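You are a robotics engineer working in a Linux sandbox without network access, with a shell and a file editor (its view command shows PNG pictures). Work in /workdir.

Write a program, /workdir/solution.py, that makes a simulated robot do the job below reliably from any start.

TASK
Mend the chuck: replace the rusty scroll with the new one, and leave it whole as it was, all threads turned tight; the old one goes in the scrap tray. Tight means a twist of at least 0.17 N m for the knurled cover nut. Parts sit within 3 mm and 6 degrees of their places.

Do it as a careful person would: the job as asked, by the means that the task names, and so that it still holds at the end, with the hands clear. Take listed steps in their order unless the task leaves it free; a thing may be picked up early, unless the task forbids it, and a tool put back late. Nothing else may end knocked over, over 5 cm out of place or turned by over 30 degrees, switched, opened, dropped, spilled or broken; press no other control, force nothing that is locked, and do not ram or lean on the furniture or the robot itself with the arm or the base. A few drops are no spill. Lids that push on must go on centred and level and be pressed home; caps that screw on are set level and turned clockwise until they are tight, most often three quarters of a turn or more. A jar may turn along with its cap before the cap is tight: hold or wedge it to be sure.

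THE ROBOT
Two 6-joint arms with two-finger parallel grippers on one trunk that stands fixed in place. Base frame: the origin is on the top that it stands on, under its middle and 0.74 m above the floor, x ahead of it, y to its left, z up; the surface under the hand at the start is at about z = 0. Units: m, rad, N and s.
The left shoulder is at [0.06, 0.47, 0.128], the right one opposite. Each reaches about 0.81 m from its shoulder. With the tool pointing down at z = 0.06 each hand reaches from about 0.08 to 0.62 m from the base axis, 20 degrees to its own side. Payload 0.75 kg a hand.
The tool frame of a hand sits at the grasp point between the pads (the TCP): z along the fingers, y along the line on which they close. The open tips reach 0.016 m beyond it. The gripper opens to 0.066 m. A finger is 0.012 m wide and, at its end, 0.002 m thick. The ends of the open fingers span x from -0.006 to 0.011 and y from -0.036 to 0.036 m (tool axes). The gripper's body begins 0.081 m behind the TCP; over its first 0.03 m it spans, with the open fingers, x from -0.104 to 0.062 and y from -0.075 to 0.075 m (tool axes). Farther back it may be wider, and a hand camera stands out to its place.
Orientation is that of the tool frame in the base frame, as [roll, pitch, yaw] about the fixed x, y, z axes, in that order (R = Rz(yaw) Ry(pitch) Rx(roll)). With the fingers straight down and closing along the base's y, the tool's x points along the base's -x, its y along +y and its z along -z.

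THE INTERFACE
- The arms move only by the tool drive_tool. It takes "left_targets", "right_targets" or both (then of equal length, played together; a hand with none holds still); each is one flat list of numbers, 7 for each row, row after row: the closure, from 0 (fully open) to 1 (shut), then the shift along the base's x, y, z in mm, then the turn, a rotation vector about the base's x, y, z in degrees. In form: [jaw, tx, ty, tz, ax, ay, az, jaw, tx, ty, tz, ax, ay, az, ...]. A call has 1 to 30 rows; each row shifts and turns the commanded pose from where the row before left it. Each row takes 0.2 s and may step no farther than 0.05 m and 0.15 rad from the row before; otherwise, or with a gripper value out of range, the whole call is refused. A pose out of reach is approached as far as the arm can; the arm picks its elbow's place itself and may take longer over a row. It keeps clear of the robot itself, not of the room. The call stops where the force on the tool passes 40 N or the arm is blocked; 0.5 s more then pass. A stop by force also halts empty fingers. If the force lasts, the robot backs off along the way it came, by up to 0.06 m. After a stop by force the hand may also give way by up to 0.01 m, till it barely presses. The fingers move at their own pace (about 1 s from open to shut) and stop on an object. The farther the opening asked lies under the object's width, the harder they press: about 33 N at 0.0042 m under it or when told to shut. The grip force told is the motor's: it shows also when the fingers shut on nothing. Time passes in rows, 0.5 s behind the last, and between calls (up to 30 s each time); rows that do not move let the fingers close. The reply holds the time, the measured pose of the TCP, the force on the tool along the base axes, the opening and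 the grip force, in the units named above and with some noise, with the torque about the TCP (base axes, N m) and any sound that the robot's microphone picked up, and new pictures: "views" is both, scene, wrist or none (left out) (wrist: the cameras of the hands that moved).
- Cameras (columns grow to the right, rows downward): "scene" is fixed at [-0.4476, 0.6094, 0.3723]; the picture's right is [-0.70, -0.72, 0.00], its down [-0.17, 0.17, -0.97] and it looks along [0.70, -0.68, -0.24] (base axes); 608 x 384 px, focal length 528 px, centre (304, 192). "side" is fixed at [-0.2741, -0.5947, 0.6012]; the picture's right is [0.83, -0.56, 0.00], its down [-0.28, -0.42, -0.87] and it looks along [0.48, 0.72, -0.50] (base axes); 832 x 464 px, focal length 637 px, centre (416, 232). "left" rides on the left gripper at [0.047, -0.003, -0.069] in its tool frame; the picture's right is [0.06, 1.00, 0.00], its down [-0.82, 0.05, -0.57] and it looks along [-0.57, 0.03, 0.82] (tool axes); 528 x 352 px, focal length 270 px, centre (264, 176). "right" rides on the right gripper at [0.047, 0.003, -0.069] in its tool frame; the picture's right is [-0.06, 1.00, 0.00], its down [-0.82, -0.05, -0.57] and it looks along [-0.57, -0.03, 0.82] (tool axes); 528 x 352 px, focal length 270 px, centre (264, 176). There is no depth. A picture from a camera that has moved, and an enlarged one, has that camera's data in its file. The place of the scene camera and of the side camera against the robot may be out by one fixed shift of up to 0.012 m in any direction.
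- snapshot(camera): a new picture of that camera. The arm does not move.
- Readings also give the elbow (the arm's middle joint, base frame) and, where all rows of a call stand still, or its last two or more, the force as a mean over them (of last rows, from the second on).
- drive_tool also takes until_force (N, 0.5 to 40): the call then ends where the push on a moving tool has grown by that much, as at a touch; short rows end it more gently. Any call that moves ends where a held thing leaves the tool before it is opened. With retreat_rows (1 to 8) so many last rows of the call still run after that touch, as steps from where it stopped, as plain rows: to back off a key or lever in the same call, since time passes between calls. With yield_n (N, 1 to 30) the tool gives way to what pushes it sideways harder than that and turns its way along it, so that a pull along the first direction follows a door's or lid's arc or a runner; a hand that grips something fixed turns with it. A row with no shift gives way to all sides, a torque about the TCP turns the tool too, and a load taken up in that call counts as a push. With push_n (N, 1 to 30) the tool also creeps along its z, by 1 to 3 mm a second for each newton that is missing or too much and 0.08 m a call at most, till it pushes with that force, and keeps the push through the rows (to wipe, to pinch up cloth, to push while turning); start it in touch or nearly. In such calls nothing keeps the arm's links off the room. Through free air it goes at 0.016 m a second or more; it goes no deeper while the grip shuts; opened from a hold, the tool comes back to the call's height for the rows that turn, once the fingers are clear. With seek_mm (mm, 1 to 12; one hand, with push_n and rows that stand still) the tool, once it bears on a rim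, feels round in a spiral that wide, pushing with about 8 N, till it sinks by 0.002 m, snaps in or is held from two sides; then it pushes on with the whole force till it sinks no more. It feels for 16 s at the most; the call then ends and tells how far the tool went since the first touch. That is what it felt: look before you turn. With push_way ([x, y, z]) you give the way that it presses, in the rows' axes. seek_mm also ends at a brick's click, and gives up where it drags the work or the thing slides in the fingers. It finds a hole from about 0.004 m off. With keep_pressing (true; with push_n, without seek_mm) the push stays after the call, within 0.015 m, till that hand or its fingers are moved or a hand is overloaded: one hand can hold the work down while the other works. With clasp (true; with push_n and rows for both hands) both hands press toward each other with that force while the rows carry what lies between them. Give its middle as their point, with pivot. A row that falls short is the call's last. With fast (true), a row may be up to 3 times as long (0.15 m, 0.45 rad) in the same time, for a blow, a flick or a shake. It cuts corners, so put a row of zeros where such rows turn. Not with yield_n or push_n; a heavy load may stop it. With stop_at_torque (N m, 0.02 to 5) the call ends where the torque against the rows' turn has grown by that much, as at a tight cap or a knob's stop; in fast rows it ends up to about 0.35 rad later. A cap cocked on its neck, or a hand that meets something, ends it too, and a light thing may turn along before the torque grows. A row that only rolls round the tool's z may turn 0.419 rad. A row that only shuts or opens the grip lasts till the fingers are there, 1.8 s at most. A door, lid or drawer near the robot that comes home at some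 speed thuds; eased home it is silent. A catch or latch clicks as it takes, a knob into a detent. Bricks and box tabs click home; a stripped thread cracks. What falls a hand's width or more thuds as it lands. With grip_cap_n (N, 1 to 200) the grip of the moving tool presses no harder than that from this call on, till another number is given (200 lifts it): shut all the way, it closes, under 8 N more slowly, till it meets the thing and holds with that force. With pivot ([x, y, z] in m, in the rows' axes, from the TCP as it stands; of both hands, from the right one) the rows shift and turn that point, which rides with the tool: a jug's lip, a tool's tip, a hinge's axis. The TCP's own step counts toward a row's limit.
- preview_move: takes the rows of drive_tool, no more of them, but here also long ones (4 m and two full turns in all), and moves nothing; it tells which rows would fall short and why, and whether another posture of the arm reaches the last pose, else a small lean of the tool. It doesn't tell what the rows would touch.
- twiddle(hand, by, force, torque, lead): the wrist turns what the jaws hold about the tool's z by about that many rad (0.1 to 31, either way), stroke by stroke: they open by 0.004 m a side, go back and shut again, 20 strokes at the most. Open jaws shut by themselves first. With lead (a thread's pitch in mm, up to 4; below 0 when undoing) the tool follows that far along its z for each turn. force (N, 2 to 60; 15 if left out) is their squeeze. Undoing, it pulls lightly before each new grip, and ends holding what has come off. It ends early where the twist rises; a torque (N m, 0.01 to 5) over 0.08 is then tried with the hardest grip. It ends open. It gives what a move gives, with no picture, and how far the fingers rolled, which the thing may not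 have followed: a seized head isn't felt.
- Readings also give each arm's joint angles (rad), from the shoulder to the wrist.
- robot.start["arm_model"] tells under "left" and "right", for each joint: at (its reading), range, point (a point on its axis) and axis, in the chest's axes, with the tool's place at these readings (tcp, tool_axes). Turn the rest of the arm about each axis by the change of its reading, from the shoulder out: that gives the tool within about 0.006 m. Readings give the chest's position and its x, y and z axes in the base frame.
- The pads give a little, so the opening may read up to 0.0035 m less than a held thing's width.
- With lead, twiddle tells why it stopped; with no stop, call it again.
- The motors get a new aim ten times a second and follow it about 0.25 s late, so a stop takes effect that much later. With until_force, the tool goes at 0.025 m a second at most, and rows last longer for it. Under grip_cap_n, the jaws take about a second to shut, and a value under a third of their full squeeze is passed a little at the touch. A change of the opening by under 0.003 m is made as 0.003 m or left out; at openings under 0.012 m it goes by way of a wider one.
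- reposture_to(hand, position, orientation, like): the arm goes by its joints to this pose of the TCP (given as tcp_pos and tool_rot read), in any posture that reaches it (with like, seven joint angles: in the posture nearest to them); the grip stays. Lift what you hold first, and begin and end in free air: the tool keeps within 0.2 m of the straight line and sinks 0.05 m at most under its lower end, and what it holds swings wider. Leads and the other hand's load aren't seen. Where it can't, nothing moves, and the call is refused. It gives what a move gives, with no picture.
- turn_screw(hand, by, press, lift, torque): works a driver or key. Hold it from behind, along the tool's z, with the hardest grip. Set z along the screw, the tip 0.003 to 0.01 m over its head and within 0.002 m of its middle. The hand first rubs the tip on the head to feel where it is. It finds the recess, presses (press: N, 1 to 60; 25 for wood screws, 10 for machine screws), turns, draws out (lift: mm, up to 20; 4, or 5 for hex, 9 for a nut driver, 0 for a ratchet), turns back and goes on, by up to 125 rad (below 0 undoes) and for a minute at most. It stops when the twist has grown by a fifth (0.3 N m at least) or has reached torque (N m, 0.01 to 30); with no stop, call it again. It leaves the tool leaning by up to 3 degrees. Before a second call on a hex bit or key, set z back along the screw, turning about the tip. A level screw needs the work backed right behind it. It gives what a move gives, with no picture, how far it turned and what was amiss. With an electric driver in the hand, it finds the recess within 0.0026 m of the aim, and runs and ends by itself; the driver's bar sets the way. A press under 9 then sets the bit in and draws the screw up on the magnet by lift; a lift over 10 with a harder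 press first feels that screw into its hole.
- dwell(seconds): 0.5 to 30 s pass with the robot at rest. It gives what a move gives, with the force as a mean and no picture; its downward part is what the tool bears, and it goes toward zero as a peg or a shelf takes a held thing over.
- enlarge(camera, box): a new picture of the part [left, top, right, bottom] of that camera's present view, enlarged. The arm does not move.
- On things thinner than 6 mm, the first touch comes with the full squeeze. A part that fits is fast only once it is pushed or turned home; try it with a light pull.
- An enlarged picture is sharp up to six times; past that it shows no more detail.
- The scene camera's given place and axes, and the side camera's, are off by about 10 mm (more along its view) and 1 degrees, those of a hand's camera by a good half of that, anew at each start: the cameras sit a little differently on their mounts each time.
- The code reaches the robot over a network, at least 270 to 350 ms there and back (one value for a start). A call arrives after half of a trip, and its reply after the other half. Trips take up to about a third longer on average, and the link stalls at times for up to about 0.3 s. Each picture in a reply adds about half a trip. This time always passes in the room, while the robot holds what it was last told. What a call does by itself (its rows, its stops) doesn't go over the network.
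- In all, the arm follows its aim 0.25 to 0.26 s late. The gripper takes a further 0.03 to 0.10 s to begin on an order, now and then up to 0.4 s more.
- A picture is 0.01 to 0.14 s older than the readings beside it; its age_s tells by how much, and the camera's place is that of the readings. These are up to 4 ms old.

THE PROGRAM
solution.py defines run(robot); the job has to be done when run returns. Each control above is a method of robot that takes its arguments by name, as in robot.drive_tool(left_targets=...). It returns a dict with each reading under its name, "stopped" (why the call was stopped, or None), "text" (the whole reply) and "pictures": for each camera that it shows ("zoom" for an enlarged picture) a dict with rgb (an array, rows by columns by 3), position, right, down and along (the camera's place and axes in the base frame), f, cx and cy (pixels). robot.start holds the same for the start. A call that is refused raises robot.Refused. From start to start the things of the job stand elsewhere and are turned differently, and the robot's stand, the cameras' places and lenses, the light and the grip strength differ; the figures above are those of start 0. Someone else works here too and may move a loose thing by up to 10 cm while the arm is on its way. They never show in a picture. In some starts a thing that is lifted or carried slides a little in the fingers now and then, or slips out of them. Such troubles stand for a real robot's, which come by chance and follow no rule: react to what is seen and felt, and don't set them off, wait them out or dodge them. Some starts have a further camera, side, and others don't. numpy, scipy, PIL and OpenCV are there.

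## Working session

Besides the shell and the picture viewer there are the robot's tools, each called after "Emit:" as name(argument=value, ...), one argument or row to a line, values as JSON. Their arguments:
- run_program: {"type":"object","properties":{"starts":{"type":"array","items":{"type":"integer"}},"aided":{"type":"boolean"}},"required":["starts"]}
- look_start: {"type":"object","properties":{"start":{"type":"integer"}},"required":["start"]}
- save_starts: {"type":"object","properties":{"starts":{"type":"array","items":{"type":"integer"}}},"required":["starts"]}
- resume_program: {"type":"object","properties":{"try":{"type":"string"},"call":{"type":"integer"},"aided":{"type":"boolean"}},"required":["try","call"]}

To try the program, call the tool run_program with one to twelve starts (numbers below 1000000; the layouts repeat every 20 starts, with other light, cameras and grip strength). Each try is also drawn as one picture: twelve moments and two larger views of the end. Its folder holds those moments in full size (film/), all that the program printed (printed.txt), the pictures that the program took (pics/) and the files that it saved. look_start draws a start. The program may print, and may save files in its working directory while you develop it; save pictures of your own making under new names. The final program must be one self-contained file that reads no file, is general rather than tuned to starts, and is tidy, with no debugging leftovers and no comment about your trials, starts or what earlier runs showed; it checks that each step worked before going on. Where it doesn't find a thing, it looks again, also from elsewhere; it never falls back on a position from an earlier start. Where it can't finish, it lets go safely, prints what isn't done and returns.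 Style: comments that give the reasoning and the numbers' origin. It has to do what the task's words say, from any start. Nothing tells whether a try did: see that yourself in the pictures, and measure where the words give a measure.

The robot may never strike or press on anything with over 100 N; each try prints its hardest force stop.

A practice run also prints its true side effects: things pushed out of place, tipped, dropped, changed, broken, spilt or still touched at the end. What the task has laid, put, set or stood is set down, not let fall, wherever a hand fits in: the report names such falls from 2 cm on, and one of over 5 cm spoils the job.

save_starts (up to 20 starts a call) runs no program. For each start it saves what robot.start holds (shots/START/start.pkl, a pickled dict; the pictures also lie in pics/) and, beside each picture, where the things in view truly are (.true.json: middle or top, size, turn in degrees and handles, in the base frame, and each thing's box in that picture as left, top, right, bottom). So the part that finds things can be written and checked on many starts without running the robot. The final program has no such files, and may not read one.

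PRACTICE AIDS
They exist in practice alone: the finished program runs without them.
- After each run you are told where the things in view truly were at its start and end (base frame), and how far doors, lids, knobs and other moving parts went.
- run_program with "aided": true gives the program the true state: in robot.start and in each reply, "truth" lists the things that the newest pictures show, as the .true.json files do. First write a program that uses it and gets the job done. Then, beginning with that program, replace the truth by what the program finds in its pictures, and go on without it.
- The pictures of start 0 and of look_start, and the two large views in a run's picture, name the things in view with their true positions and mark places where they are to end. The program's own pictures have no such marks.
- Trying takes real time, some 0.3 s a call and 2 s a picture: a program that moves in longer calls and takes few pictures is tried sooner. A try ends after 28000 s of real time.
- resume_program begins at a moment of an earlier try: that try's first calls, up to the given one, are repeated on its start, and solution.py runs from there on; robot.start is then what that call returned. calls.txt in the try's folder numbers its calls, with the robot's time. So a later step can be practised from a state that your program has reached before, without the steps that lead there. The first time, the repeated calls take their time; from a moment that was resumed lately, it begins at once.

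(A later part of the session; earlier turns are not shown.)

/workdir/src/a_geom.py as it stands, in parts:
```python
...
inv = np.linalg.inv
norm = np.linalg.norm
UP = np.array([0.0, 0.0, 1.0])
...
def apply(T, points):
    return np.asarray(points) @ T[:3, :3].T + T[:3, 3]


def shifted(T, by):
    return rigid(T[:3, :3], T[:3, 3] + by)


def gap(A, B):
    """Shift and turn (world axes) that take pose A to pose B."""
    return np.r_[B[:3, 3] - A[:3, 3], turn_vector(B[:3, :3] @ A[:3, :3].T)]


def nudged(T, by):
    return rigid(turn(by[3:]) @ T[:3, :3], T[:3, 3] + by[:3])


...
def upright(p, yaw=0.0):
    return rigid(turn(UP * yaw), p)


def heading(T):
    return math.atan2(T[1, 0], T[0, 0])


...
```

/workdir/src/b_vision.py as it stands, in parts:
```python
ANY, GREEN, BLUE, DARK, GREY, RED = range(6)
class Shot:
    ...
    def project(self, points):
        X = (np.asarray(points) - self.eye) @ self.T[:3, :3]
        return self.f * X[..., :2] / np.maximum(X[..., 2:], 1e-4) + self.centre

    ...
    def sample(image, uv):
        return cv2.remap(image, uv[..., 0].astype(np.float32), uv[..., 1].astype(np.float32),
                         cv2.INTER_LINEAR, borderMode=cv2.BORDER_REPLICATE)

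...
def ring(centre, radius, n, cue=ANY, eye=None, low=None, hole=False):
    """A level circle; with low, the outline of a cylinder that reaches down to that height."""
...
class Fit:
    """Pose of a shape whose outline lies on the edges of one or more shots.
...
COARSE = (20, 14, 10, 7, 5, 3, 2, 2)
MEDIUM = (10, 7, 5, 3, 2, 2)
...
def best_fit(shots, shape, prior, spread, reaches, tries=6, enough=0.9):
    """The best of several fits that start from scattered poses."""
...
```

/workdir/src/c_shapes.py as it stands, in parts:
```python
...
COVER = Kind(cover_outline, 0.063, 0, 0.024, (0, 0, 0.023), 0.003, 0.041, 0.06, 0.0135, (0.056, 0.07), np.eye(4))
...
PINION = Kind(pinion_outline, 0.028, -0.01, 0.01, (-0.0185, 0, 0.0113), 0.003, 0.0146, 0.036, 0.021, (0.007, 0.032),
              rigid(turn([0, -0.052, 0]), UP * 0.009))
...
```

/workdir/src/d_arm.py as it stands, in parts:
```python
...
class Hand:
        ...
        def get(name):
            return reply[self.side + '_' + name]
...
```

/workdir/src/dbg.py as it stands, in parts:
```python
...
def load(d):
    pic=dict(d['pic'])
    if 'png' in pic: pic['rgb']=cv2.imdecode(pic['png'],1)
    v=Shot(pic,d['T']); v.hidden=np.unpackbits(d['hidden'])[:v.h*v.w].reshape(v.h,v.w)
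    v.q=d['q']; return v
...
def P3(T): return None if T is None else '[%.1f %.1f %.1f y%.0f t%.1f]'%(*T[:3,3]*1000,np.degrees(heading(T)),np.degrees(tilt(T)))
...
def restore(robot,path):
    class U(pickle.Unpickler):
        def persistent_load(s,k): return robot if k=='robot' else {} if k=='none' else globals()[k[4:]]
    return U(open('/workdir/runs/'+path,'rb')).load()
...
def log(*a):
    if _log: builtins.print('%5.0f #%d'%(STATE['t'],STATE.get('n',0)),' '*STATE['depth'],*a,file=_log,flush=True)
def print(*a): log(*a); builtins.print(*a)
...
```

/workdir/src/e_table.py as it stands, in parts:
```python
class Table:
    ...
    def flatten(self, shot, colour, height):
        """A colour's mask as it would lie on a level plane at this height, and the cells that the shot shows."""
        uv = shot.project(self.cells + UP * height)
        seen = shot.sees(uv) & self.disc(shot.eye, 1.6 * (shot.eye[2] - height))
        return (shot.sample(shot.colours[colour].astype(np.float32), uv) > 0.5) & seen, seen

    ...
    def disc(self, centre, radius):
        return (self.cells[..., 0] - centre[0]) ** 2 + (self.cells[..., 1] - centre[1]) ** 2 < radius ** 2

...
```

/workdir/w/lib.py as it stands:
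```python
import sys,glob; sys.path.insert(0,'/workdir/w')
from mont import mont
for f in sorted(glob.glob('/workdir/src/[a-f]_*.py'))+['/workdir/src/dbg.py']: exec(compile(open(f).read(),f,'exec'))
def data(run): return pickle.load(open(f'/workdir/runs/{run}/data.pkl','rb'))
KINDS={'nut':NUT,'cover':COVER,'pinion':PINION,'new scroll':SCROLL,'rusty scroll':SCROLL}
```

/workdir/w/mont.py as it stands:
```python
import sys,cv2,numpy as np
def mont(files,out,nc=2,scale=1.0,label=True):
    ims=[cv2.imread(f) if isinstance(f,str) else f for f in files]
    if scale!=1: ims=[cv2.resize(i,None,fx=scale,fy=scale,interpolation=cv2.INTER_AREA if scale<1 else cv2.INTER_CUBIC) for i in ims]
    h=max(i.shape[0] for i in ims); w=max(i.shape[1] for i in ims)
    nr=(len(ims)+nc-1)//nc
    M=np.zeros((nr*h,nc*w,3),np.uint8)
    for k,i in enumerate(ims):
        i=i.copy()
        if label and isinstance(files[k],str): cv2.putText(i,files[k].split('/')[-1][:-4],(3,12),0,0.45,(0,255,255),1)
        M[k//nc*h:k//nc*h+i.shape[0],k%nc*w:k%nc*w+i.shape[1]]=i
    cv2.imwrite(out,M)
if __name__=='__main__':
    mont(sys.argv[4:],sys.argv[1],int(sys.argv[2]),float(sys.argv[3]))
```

```bash
cd /workdir && cat w/seat3.py; cat w/map.py; ls w
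```

```text
exec(open('/workdir/w/lib.py').read())
CS=pickle.load(open('/workdir/w/pin_cases.pkl','rb'))
def cut(eye):
    o=pinion_outline(eye); return o[(o[:,0]<-0.009)|(o[:,0]>0.013)]
for name,shape in (('full',pinion_outline),('cut',cut)):
  for sp in ([0.003,0.003,0.001,0.01,0.01,0.03],[0.003,0.003,0.0003,0.005,0.005,0.02]):
    E=[]
    for run,i,d,seat,true in CS:
        v=load(d); fit=best_fit([v],shape,seat,np.array(sp),MEDIUM,tries=4,enough=0.85)
        E.append(np.r_[fit.score,(fit.T[:3,3]-true)@seat[:3,:3]*1000])
    E=np.array(E); print(name,sp[2],'min',E.min(0).round(2),'mean',E.mean(0).round(2),'max',E.max(0).round(2),'sd',E.std(0).round(2))
exec(open('/workdir/w/lib.py').read())
class R: pass
def mapim(job,extra=()):
    h=job.heights(); tb=job.table
    im=np.zeros(h.shape+(3,),np.uint8); im[tb.bare]=(90,150,190); im[~tb.bare]=(60,60,60)
    m=h>0.005; im[m]=(im[m]*0.4+0.6*cv2.applyColorMap(np.clip(h/0.3*255,0,255).astype(np.uint8),cv2.COLORMAP_JET)[m]).astype(np.uint8)
    for mask,col in extra: im[mask]=col
    im=cv2.resize(im[::-1,::-1],None,fx=2,fy=2,interpolation=cv2.INTER_NEAREST)
    px=lambda p:(int((380-(p[1]-tb.CORNER[1])/tb.CELL)*2),int((220-(p[0]-tb.CORNER[0])/tb.CELL)*2))
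    for r in (0.21,0.52,0.6): cv2.circle(im,px(job.right.shoulder),int(r/tb.CELL*2),(255,255,255),1)
    for p in job.parts:
        if p.pose is not None: cv2.circle(im,px(p.pose[:3,3]),int(p.kind.radius/tb.CELL*2),(0,255,0),1)
    return im
if __name__=='__main__':
    mont([mapim(restore(R(),a)[2]) for a in sys.argv[1:]],'/workdir/w/a.png',2,1.0)
a.png
a_body.png
a_cover.png
a_nut.png
a_pin.png
a_scroll.png
an1.py
an2.py
an3.py
cal1.py
cal2.py
cal3.py
cal4.py
cal5.py
cal6.py
cal7.py
calls.py
cand.py
col.py
e1.py
e2.py
e3.py
e4.py
e5.py
e6.py
e7.py
ed.py
geo.py
kin.py
lib.py
lib0.py
m_scene0.png
m_scene1.png
map.py
mont.py
obs0.pkl
obs28.pkl
obs37.pkl
pin_cases.pkl
poses0.pkl
seat.py
seat2.py
seat3.py
slides.py
sum.sh
v.py
vis0.py
vis1.py
x_drop.py
x_tight.py
```

```bash
cd /workdir && cat w/seat.py | head -50; python3 - <<'E'
exec(open('/workdir/w/lib.py').read())
D,kw=data('029_start8')
for t in D[8]['truth']: print(t)
E
```

```text
exec(open('/workdir/w/lib.py').read())
class R: pass
def nut_any(eye): return np.vstack([ring(UP * 0.01576, 0.01205, 72), ring(UP * 0.0157, 0.00334, 32, DARK)])
res={}
for f in sorted(glob.glob('/workdir/runs/029_*')):
    run=f.split('/')[-1]
    if not os.path.exists(f+'/cp_17.pkl'): continue
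    D,kw=data(run); job=restore(R(),run+'/cp_17.pkl')[2]; C=job.chuck
    c0=[t for t in D[0]['truth'] if 'cover' in t['name'] and 'nut' not in t['name']][0]['centre']
    for i,d in enumerate(D):
        if d['tag']=='<lambda>' and norm(d['tool'][:2,3]-C[:2,3])<0.085 and d['tool'][2,3]>0.1:
            name=D[i-1].get('part') if D[i-1]['tag']=='measure_held' and D[i-1]['t']>d['t']-10 else 'nut'
            part=min([p for p in job.parts if p.name==name],key=lambda p:norm(p.seat[:2,3]-d['tool'][:2,3])); k=part.kind
            v=load(d); spread=np.array([0.003,0.003,0.002 if k is not PINION else 0.001,0.01,0.01,0.03])
            shape=nut_any if k is NUT else k.outline
            fit=best_fit([v],shape,part.seat,spread,MEDIUM,tries=4,enough=0.85)
            t=min([t for t in d['truth'] if name in t['name'] and 'centre' in t],key=lambda t:norm(np.array(t['centre'])-fit.T[:3,3]))
            true=np.array(t['centre'])-[c0[0],c0[1],0]-UP*(k.top+k.bottom)/2
            got=apply(inv(C),fit.T[:3,3]); e=got-true
            if k is PINION: e=e@(inv(C)@part.seat)[:3,:3]
            res.setdefault(name,[]).append(np.r_[fit.score,e*1000,np.degrees(tilt(fit.T))])
for n,a in res.items():
    a=np.array(a); print(n,len(a)); print('  min',a.min(0).round(2),'\n  mean',a.mean(0).round(2),'\n  max',a.max(0).round(2),'\n  sd',a.std(0).round(2))
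{'name': 'new scroll', 'centre': [0.258, -0.315, 0.016], 'size': [0.095, 0.095, 0.031], 'yaw': -37.0, 'tilt': 0, 'foot_top_z': [0.0, 0.031]}
{'name': 'green back cover', 'centre': [0.17, -0.05, 0.1], 'size': [0.125, 0.125, 0.024], 'yaw': -90.0, 'tilt': 0, 'foot_top_z': [0.088, 0.112]}
{'name': 'bevel pinion', 'centre': [0.226, -0.05, 0.077], 'size': [0.02, 0.02, 0.052], 'yaw': 89.0, 'tilt': 90, 'foot_top_z': [0.067, 0.087]}
{'name': 'bevel pinion', 'centre': [0.142, -0.001, 0.077], 'size': [0.02, 0.02, 0.052], 'yaw': -150.0, 'tilt': 90, 'foot_top_z': [0.067, 0.087]}
{'name': 'bevel pinion', 'centre': [0.142, -0.099, 0.077], 'size': [0.02, 0.02, 0.052], 'yaw': 151.0, 'tilt': 90, 'foot_top_z': [0.067, 0.087]}
{'name': 'knurled cover nut', 'centre': [0.198, -0.098, 0.1], 'size': [0.024, 0.024, 0.016], 'yaw': -90.0, 'tilt': 0, 'foot_top_z': [0.092, 0.108]}
{'name': 'knurled cover nut', 'centre': [0.198, -0.002, 0.1], 'size': [0.024, 0.024, 0.016], 'yaw': -90.0, 'tilt': 0, 'foot_top_z': [0.092, 0.108]}
{'name': 'knurled cover nut', 'centre': [0.115, -0.05, 0.1], 'size': [0.024, 0.024, 0.016], 'yaw': -90.0, 'tilt': 0, 'foot_top_z': [0.092, 0.108]}
{'name': 'scrap', 'top': [0.2, 0.23, 0.004], 'size': [0.144, 0.144], 'yaw': -90.0}
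{'name': 'leaflet', 'centre': [0.46, 0.001, 0.133], 'size': [0.42, 0.193, 0.265], 'yaw': -82.0, 'tilt': 0, 'foot_top_z': [0.0, 0.265]}
{'name': 'scrap tray', 'centre': [0.2, 0.23, 0.016], 'size': [0.15, 0.15, 0.032], 'yaw': -90.0, 'tilt': 0, 'foot_top_z': [0.0, 0.032]}
{'name': 'box of nitrile gloves', 'centre': [0.53, 0.43, 0.033], 'size': [0.215, 0.122, 0.066], 'yaw': -85.0, 'tilt': 0, 'foot_top_z': [0.0, 0.066]}
```

```bash
cd /workdir && cat > w/held_test.py <<'E'
exec(open('/workdir/w/lib.py').read())
class R: pass
def measure_new(shot,k,held,fresh,margin=0.08):
    spread=np.array([0.002,0.0004,0.003,0.01,0.008 if k is PINION else 0.04,0.08 if k is COVER else 0.005])
    kept=Fit([shot],k.outline,held,spread*(1 if fresh else 0.15),COARSE)
    moves=[(z,0) for z in (0,0.004,0.008,0.012)]+[(0.016*a,a) for a in (0.15,0.3,0.5) if k is PINION]
    slid=[Fit([shot],k.outline,nudged(held,np.array([0,0,z,0,a,0])),spread*[1,1,1,1,5 if a else 1,1],COARSE) for z,a in moves]
    best=max(slid,key=lambda f:f.score)
    return (best,1) if best.score>kept.score+margin else (kept,0)
res={}
for f in sorted(glob.glob('/workdir/runs/029_*')):
    run=f.split('/')[-1]
    if not os.path.exists(f+'/cp_17.pkl'): continue
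    D,kw=data(run); job=restore(R(),run+'/cp_17.pkl')[2]; C=job.chuck
    c0=[t for t in D[0]['truth'] if 'cover' in t['name'] and 'nut' not in t['name']][0]['centre']
    held=None; prevfit=None
    for i,d in enumerate(D):
        if d['tag']!='measure_held' or 'part' not in d: continue
        k=KINDS[d['part']]; v=load(d); v.T=d['mount']
        fresh=prevfit is None or norm(gap(prevfit,d['held']))>1e-6
        if fresh: held=d['held']
        prevfit=inv(d['tool'])@d['fit']
        fit,sl=measure_new(v,k,held,fresh)
        if fit.score>0.45: held=fit.T
        T=d['tool']@held
        if norm(T[:2,3]-C[:2,3])<0.07 and not fresh and d['part']!='rusty scroll':
            t=min([t for t in d['truth'] if d['part'] in t['name'] and 'centre' in t],key=lambda t:norm(np.array(t['centre'])-T[:3,3]))
            true=np.array(t['centre'])-[c0[0],c0[1],0]-UP*(k.top+k.bottom)/2
            out=[]
            for X in (T,d['fit']):
                e=apply(inv(C),X[:3,3])-true
                e=e@(inv(C)@upright([0,0,0],heading(d['tool'])))[:3,:3]; out.append(e*1000)
            res.setdefault(d['part'],[]).append(np.r_[fit.score,sl,out[0],out[1]])
            if sl: print(run,i,d['part'],'slid',round(fit.score,2),out[0].round(1),out[1].round(1))
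for n,a in res.items():
    a=np.array(a); print(n,len(a)); print('  min',a.min(0).round(2),'\n  mean',a.mean(0).round(2),'\n  max',a.max(0).round(2),'\n  sd',a.std(0).round(2))
E
time python3 w/held_test.py
```

```text
029_start10 50 new scroll slid 0.79 [-0.3  0.1 -0.1] [-0.3  0.1 -0.1]
029_start11 51 new scroll slid 0.67 [-0.7  0.6 -0.6] [-0.7  0.6 -0.6]
029_start11 87 nut slid 0.64 [0.2 0.2 0.2] [0.6 0.2 0.7]
029_start13 54 new scroll slid 0.7 [-0.5  0.6 -0. ] [-0.5  0.6  0. ]
029_start13 61 pinion slid 0.62 [-1.9  1.6 -2.6] [-1.8  1.6 -2.6]
029_start14 51 new scroll slid 0.75 [-1.5 -0.3  0.7] [-1.5 -0.3  0.7]
029_start14 62 pinion slid 0.93 [ 0.7 -0.6  0.6] [ 0.6 -0.6  0.6]
029_start14 69 pinion slid 0.64 [ 1.8 -0.9  4.3] [-1.6 -0.7 -0.1]
029_start15 56 new scroll slid 0.85 [-1.  -0.2 -0.3] [-1.  -0.2 -0.3]
029_start15 65 pinion slid 0.62 [-0.6  1.  -0.1] [-2.6  1.1 -1.5]
029_start15 76 pinion slid 0.69 [ 0.2 -0.9  0.8] [-1.5 -0.8 -0.8]
029_start15 86 nut slid 0.59 [0.8 0.7 0.9] [0.6 0.7 0.8]
029_start17 51 new scroll slid 0.67 [ 0.7  0.3 -1.2] [ 0.7  0.3 -1.1]
029_start17 59 pinion slid 0.47 [-1.2 -0.4 -1.9] [-1.2 -0.4 -1.7]
029_start17 71 pinion slid 0.78 [-1.1 -0.4 -0.1] [-2.2 -0.4 -0.3]
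029_start3 57 pinion slid 0.7 [-0.5  0.1 -0.1] [-0.   0.1  0.6]
029_start3 62 pinion slid 0.77 [-0.8 -0.1 -0.4] [-0.8 -0.1 -0.3]
029_start3 79 nut slid 0.54 [ 0.6 -0.1  0.3] [ 0.6 -0.1  0.3]
029_start3 90 nut slid 0.65 [0.9 0.3 0.7] [0.6 0.3 0.5]
029_start5 70 pinion slid 0.71 [ 0.8 -0.6  2.8] [-2.1 -0.6 -0. ]
029_start8 51 new scroll slid 0.72 [-0.8 -0.9 -0.5] [-0.8 -0.9 -0.5]
029_start9 67 pinion slid 0.7 [-0.7 -0.  -0.2] [-0.1  0.1  1. ]
029_start9 80 nut slid 0.56 [2.6 0.7 2.3] [2.6 0.7 2.3]
new scroll 22
  min [ 0.55  0.   -1.5  -0.92 -1.17 -1.49 -0.92 -1.15] 
  mean [ 0.69  0.32 -0.7   0.11 -0.41 -0.52  0.07 -0.26] 
  max [0.85 1.   0.68 0.69 0.66 0.69 0.64 0.66] 
  sd [0.07 0.47 0.43 0.44 0.43 0.51 0.41 0.42]
pinion 74
  min [ 0.47  0.   -1.85 -1.03 -2.63 -3.07 -0.99 -2.63] 
  mean [ 0.73  0.15 -0.26 -0.04  0.03 -0.47 -0.03  0.32] 
  max [0.93 1.   1.84 1.63 4.27 1.36 1.61 1.91] 
  sd [0.1  0.36 0.78 0.5  1.   0.97 0.5  0.91]
cover 20
  min [ 0.76  0.   -1.05 -1.06 -0.8  -1.01 -1.07 -0.79] 
  mean [ 0.84  0.   -0.08 -0.07  0.08 -0.07 -0.07  0.08] 
  max [0.93 0.   0.39 0.74 0.65 0.41 0.74 0.66] 
  sd [0.05 0.   0.36 0.46 0.33 0.36 0.47 0.33]
nut 62
  min [ 0.37  0.   -0.32 -1.09 -1.28 -1.   -1.02 -1.25] 
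  mean [0.58 0.08 0.83 0.21 0.69 0.51 0.22 0.39] 
  max [0.73 1.   2.62 1.14 2.73 2.56 1.2  2.73] 
  sd [0.07 0.27 0.67 0.43 0.8  0.64 0.43 0.81]
real	2m33.331s
user	2m17.330s
sys	0m1.462s
```

```bash
cd /workdir && python3 - <<'E'
exec(open('/workdir/w/lib.py').read())
ims=[]
for run in ('029_start8','029_start10','029_start15'):
    D,kw=data(run)
    I=[i for i,d in enumerate(D) if d.get('part')=='rusty scroll']
    for i in (I[0]-2,I[-1],I[-1]+1):
        d=D[i]; v=load(d); im=np.ascontiguousarray(v.rgb[...,::-1]); cv2.putText(im,'%d %s'%(i,d['tag']),(3,16),0,0.6,(0,255,255),2); ims.append(im)
mont(ims,'/workdir/w/a.png',3,0.8)
E
grep -h find_tray runs/029_*/log.txt | cut -c1-100
```

```text
  135 #58  find_tray [0.188 0.292 0.   ] true [200 280  16] y-90 t0
  145 #59  find_tray [0.22  0.272 0.   ] true [200 280  16] y-90 t0
  952 #527  find_tray [0.22  0.272 0.   ] true [200 280  16] y-90 t0
  146 #58  find_tray [0.212 0.292 0.   ] true [200 280  16] y-90 t0
  958 #518  find_tray [0.208 0.292 0.   ] true [200 280  16] y-90 t0
  145 #59  find_tray [0.128 0.188 0.   ] true [150 180  16] y-90 t0
  170 #71  find_tray [0.168 0.292 0.   ] true [200 280  16] y-90 t0
  932 #526  find_tray [0.168 0.292 0.   ] true [200 280  16] y-90 t0
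  145 #58  find_tray [0.176 0.288 0.   ] true [200 280  16] y-90 t0
  939 #518  find_tray [0.172 0.292 0.   ] true [200 280  16] y-90 t0
  189 #79  find_tray [0.184 0.18  0.   ] true [200 180  16] y-90 t0
  985 #532  find_tray [0.184 0.184 0.   ] true [200 180  16] y-90 t0
  139 #58  find_tray [0.22  0.184 0.   ] true [200 180  16] y-90 t0
  960 #525  find_tray [0.22  0.184 0.   ] true [200 180  16] y-90 t0
  137 #58  find_tray [0.2   0.288 0.   ] true [200 280  16] y-90 t0
  944 #516  find_tray [0.2   0.288 0.   ] true [200 280  16] y-90 t0
  136 #58  find_tray [0.212 0.176 0.   ] true [200 180  16] y-90 t0
  908 #513  find_tray [0.212 0.176 0.   ] true [200 180  16] y-90 t0
  135 #58  find_tray [0.244 0.224 0.   ] true [200 230  16] y-90 t0
  874 #512  find_tray [0.244 0.224 0.   ] true [200 230  16] y-90 t0
  134 #58  find_tray [0.244 0.28  0.   ] true [200 280  16] y-90 t0
  907 #524  find_tray [0.244 0.28  0.   ] true [200 280  16] y-90 t0
```

View /workdir/w/a.png

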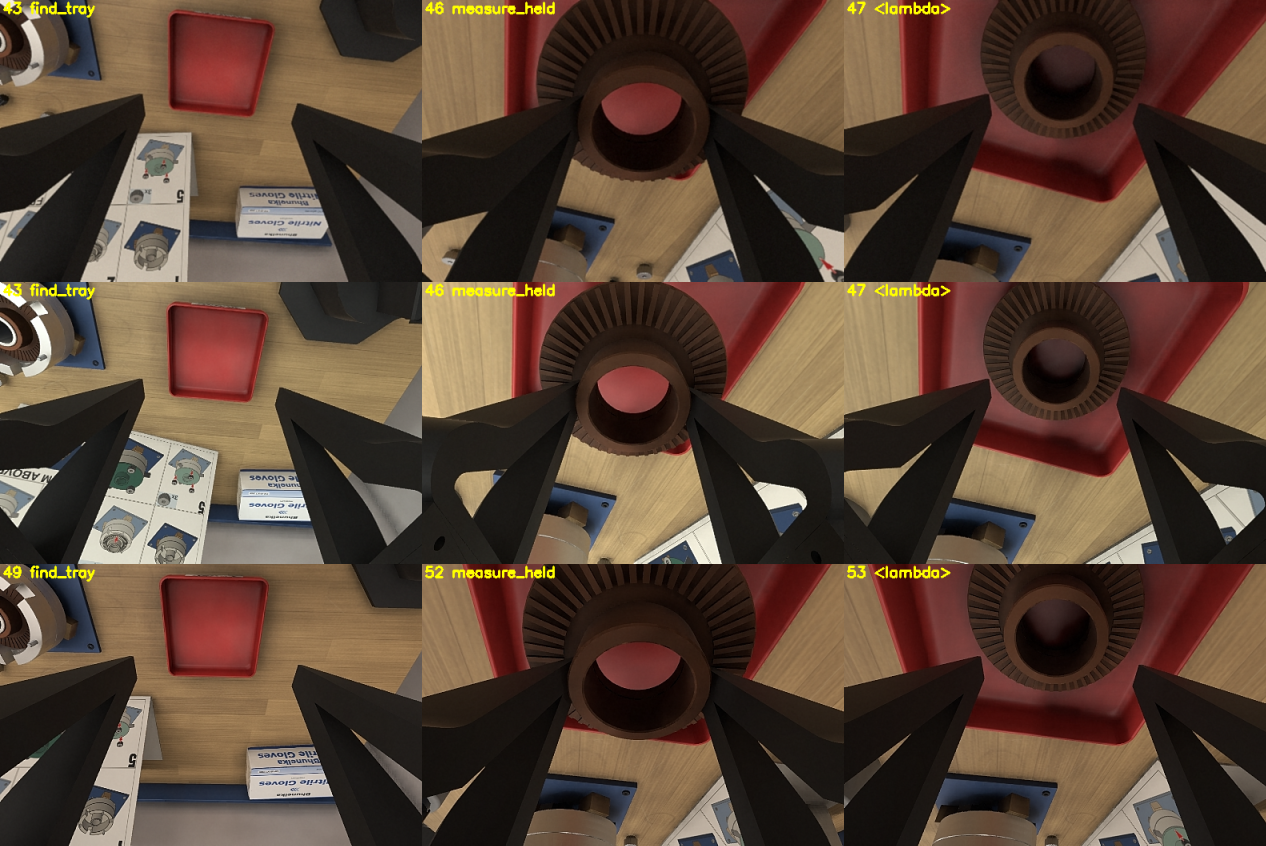

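```bash
cd /workdir && cat > w/t1.py <<'E'
exec(open('/workdir/w/lib.py').read())
class R: pass
def recue(v,mode):
    logs=np.log(v.img+10); r,g,b=logs[...,0],logs[...,1],logs[...,2]
    if mode==1: v.cues[...,3]=-np.clip(abs(b-r+0.03),0.07,0.57)*150
    if mode==2: v.cues[...,3]=(np.clip(b-r,-0.6,-0.1)-np.clip(g-r,0.05,0.55))*150
    return v
def nut_any(eye): return np.vstack([ring(UP * 0.01576, 0.01205, 72), ring(UP * 0.0157, 0.00334, 32, DARK)])
res={}
for f in sorted(glob.glob('/workdir/runs/029_*')):
    run=f.split('/')[-1]
    D,kw=data(run); job=restore(R(),run+'/cp_2.pkl')[2]; C=job.chuck
    if run=='029_start0': print(job.right.chain.limits)
    for i,d in enumerate(D):
        if d['tag']=='<lambda>' and d['side']=='left':
            v=load(d); p=D[i-1]['fit'][:3,3]; red,seen=job.table.flatten(v,'red',0.01)
            band=job.table.disc(p,0.064)&~job.table.disc(p,0.054)&seen; print(run,'tray',band.sum(),red[band].mean().round(2))
        for mode in (0,1,2,3):
            shape=nut_any if mode==3 else nut_outline
            if d['tag']=='<lambda>' and norm(d['tool'][:2,3]-C[:2,3])<0.085 and d['tool'][2,3]>0.1 and not(D[i-1]['tag']=='measure_held' and D[i-1]['t']>d['t']-10):
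                part=min(job.nuts,key=lambda p:norm(p.seat[:2,3]-d['tool'][:2,3]))
                fit=best_fit([recue(load(d),mode)],shape,part.seat,np.array([0.003,0.003,0.002,0.01,0.01,0.001]),MEDIUM,tries=4,enough=0.85)
                res.setdefault(('seat',mode),[]).append(np.r_[fit.score,gap(part.seat,fit.T)[:3]*1000])
            elif d['tag']=='inspect' and d.get('part')=='nut' and run!='029_start0' and i!=75:
                g=shifted(d['fit'],[0.002,-0.002,-d['fit'][2,3]])
                fit=best_fit([recue(load(d),mode)],shape,g,np.array([0.005,0.005,0.003,0.015,0.015,0.001]),COARSE,tries=8,enough=0.8)
                res.setdefault(('table',mode),[]).append(np.r_[fit.score,gap(d['fit'],fit.T)[:3]*1000])
            elif run=='029_start0' and i==22:
                fit=best_fit([recue(load(d),mode)],shape,d['fit'],np.array([0.005,0.005,0.003,0.015,0.015,0.001]),COARSE,tries=8,enough=0.8); print('slip',mode,fit.score,P3(fit.T))
for n,a in sorted(res.items()):
    a=np.array(a); print(n,len(a),'min',a.min(0).round(2),'mean',a.mean(0).round(2),'max',a.max(0).round(2))
E
time python3 w/t1.py
```

```text
[[-3.0543  3.0543]
 [-1.8151  1.2217]
 [ 0.0349  3.1067]
 [-3.0543  3.0543]
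 [-1.8326  2.1991]
 [-3.0543  3.0543]]
slip 0 0.3942307692307692 [106.8 6.4 94.6 y3 t0.1]
slip 1 0.6057692307692307 [106.7 5.6 96.5 y3 t0.1]
slip 2 0.6923076923076923 [106.8 4.5 99.1 y3 t0.3]
slip 3 0.9038461538461539 [106.7 4.5 98.9 y3 t0.2]
029_start10 tray 153 0.16
029_start11 tray 160 0.09
029_start13 tray 130 0.18
029_start14 tray 136 0.04
029_start15 tray 133 0.08
029_start17 tray 130 0.1
029_start3 tray 142 0.06
029_start5 tray 141 0.06
029_start8 tray 140 0.11
029_start9 tray 145 0.08
('seat', 0) 30 min [ 0.33 -1.12 -0.87 -1.14] mean [ 0.51 -0.4  -0.17  0.47] max [0.65 0.37 0.87 1.81]
('seat', 1) 30 min [ 0.4  -1.13 -0.71 -0.28] mean [ 0.68 -0.51 -0.29  0.8 ] max [0.92 0.28 0.45 2.02]
('seat', 2) 30 min [ 0.48 -1.19 -0.79 -0.68] mean [ 0.76 -0.46 -0.25  0.65] max [0.92 0.31 0.44 1.72]
('seat', 3) 30 min [ 0.68 -1.06 -0.8  -0.47] mean [ 0.81 -0.46 -0.23  0.61] max [0.93 0.28 0.64 1.8 ]
('table', 0) 29 min [ 0.67 -0.06 -0.05 -0.17] mean [ 0.83  0.01 -0.01  0.  ] max [0.95 0.09 0.04 0.25]
('table', 1) 29 min [ 0.67 -0.06 -0.05 -0.17] mean [ 0.82  0.01 -0.01  0.  ] max [0.95 0.09 0.04 0.25]
('table', 2) 29 min [ 0.67 -0.06 -0.05 -0.17] mean [ 0.83  0.01 -0.01  0.  ] max [0.95 0.09 0.04 0.25]
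('table', 3) 29 min [ 0.66 -0.03 -0.16 -0.4 ] mean [ 0.82  0.03 -0.01 -0.03] max [0.95 0.15 0.04 0.21]
real	0m43.378s
user	0m40.798s
sys	0m2.012s
```

```bash
cd /workdir && cat > w/t2.py <<'E'
exec(open('/workdir/w/lib.py').read())
class R: pass
def nut_any(eye): return np.vstack([ring(UP * 0.01576, 0.01205, 72), ring(UP * 0.0157, 0.00334, 32, DARK)])
res={}
for f in sorted(glob.glob('/workdir/runs/029_*')):
    run=f.split('/')[-1]
    if not os.path.exists(f+'/cp_17.pkl'): continue
    D,kw=data(run); job=restore(R(),run+'/cp_17.pkl')[2]; C=job.chuck
    c0=[t for t in D[0]['truth'] if 'cover' in t['name'] and 'nut' not in t['name']][0]['centre']
    for i,d in enumerate(D):
        if d['tag']=='<lambda>' and d['side']=='left':
            v=load(d); p=D[i-1]['fit'][:3,3]; out=[]
            for c in ('red','rust','wood'):
                m,seen=job.table.flatten(v,c,0.01); band=job.table.disc(p,0.064)&~job.table.disc(p,0.054)&seen; out.append(m[band].mean().round(2))
            px=v.sample(np.log(v.img+10),v.project(job.table.cells[band]+UP*0.01)[None])[0]
            print(run,out,np.percentile(px[:,0]-px[:,1],[10,50,90]).round(2),np.percentile(px[:,1]-px[:,2],[10,50,90]).round(2))
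        if d['tag']=='measure_held' and d.get('part')=='nut' and norm(d['fit'][:2,3]-C[:2,3])<0.07:
            v=load(d); v.T=d['mount']
            t=min([t for t in d['truth'] if 'nut' in t['name']],key=lambda t:norm(np.array(t['centre'])-d['fit'][:3,3]))
            true=np.array(t['centre'])-[c0[0],c0[1],0]-UP*0.008
            for name,shape in (('grey',nut_outline),('any',nut_any)):
                spread = np.array([0.002, 0.0004, 0.003, 0.01, 0.04, 0.005])
                fits = [Fit([v], shape, shifted(d['held'], UP * slide), spread, COARSE) for slide in (0, 0.004, 0.008)]
                fit = max(fits, key=lambda f: f.score + 0.08 * (f is fits[0]))
                e=(apply(inv(C),(d['tool']@fit.T)[:3,3])-true)@(inv(C)@upright([0,0,0],heading(d['tool'])))[:3,:3]
                res.setdefault(name,[]).append(np.r_[fit.score,e*1000])
for n,a in sorted(res.items()):
    a=np.array(a); print(n,len(a),'min',a.min(0).round(2),'mean',a.mean(0).round(2),'max',a.max(0).round(2),'sd',a.std(0).round(2))
E
time python3 w/t2.py
```

```text
029_start10 [np.float64(0.16), np.float64(0.84), np.float64(0.0)] [0.49 0.58 0.73] [0.03 0.04 0.06]
029_start11 [np.float64(0.09), np.float64(0.91), np.float64(0.0)] [0.57 0.65 0.76] [0.08 0.1  0.11]
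029_start13 [np.float64(0.18), np.float64(0.82), np.float64(0.0)] [0.53 0.6  0.88] [-0.03 -0.02  0.  ]
029_start14 [np.float64(0.04), np.float64(0.96), np.float64(0.0)] [0.61 0.66 0.75] [0.04 0.04 0.06]
029_start15 [np.float64(0.08), np.float64(0.92), np.float64(0.0)] [0.57 0.62 0.75] [0.04 0.05 0.06]
029_start17 [np.float64(0.1), np.float64(0.9), np.float64(0.0)] [0.58 0.64 0.76] [0.09 0.1  0.11]
029_start3 [np.float64(0.06), np.float64(0.94), np.float64(0.0)] [0.51 0.58 0.66] [0.01 0.02 0.03]
029_start5 [np.float64(0.06), np.float64(0.94), np.float64(0.0)] [0.49 0.57 0.69] [-0.    0.01  0.02]
029_start8 [np.float64(0.11), np.float64(0.89), np.float64(0.0)] [0.56 0.64 0.76] [0.04 0.06 0.07]
029_start9 [np.float64(0.08), np.float64(0.92), np.float64(0.0)] [0.54 0.62 0.73] [0.06 0.07 0.08]
any 92 min [ 0.51 -1.17 -1.   -1.88] mean [0.71 0.52 0.17 0.21] max [0.82 2.31 1.36 2.48] sd [0.06 0.62 0.44 0.9 ]
grey 92 min [ 0.32 -1.   -1.02 -1.25] mean [0.58 0.5  0.17 0.3 ] max [0.73 2.56 1.35 2.37] sd [0.09 0.58 0.44 0.71]
real	0m25.828s
user	0m25.345s
sys	0m0.571s
```

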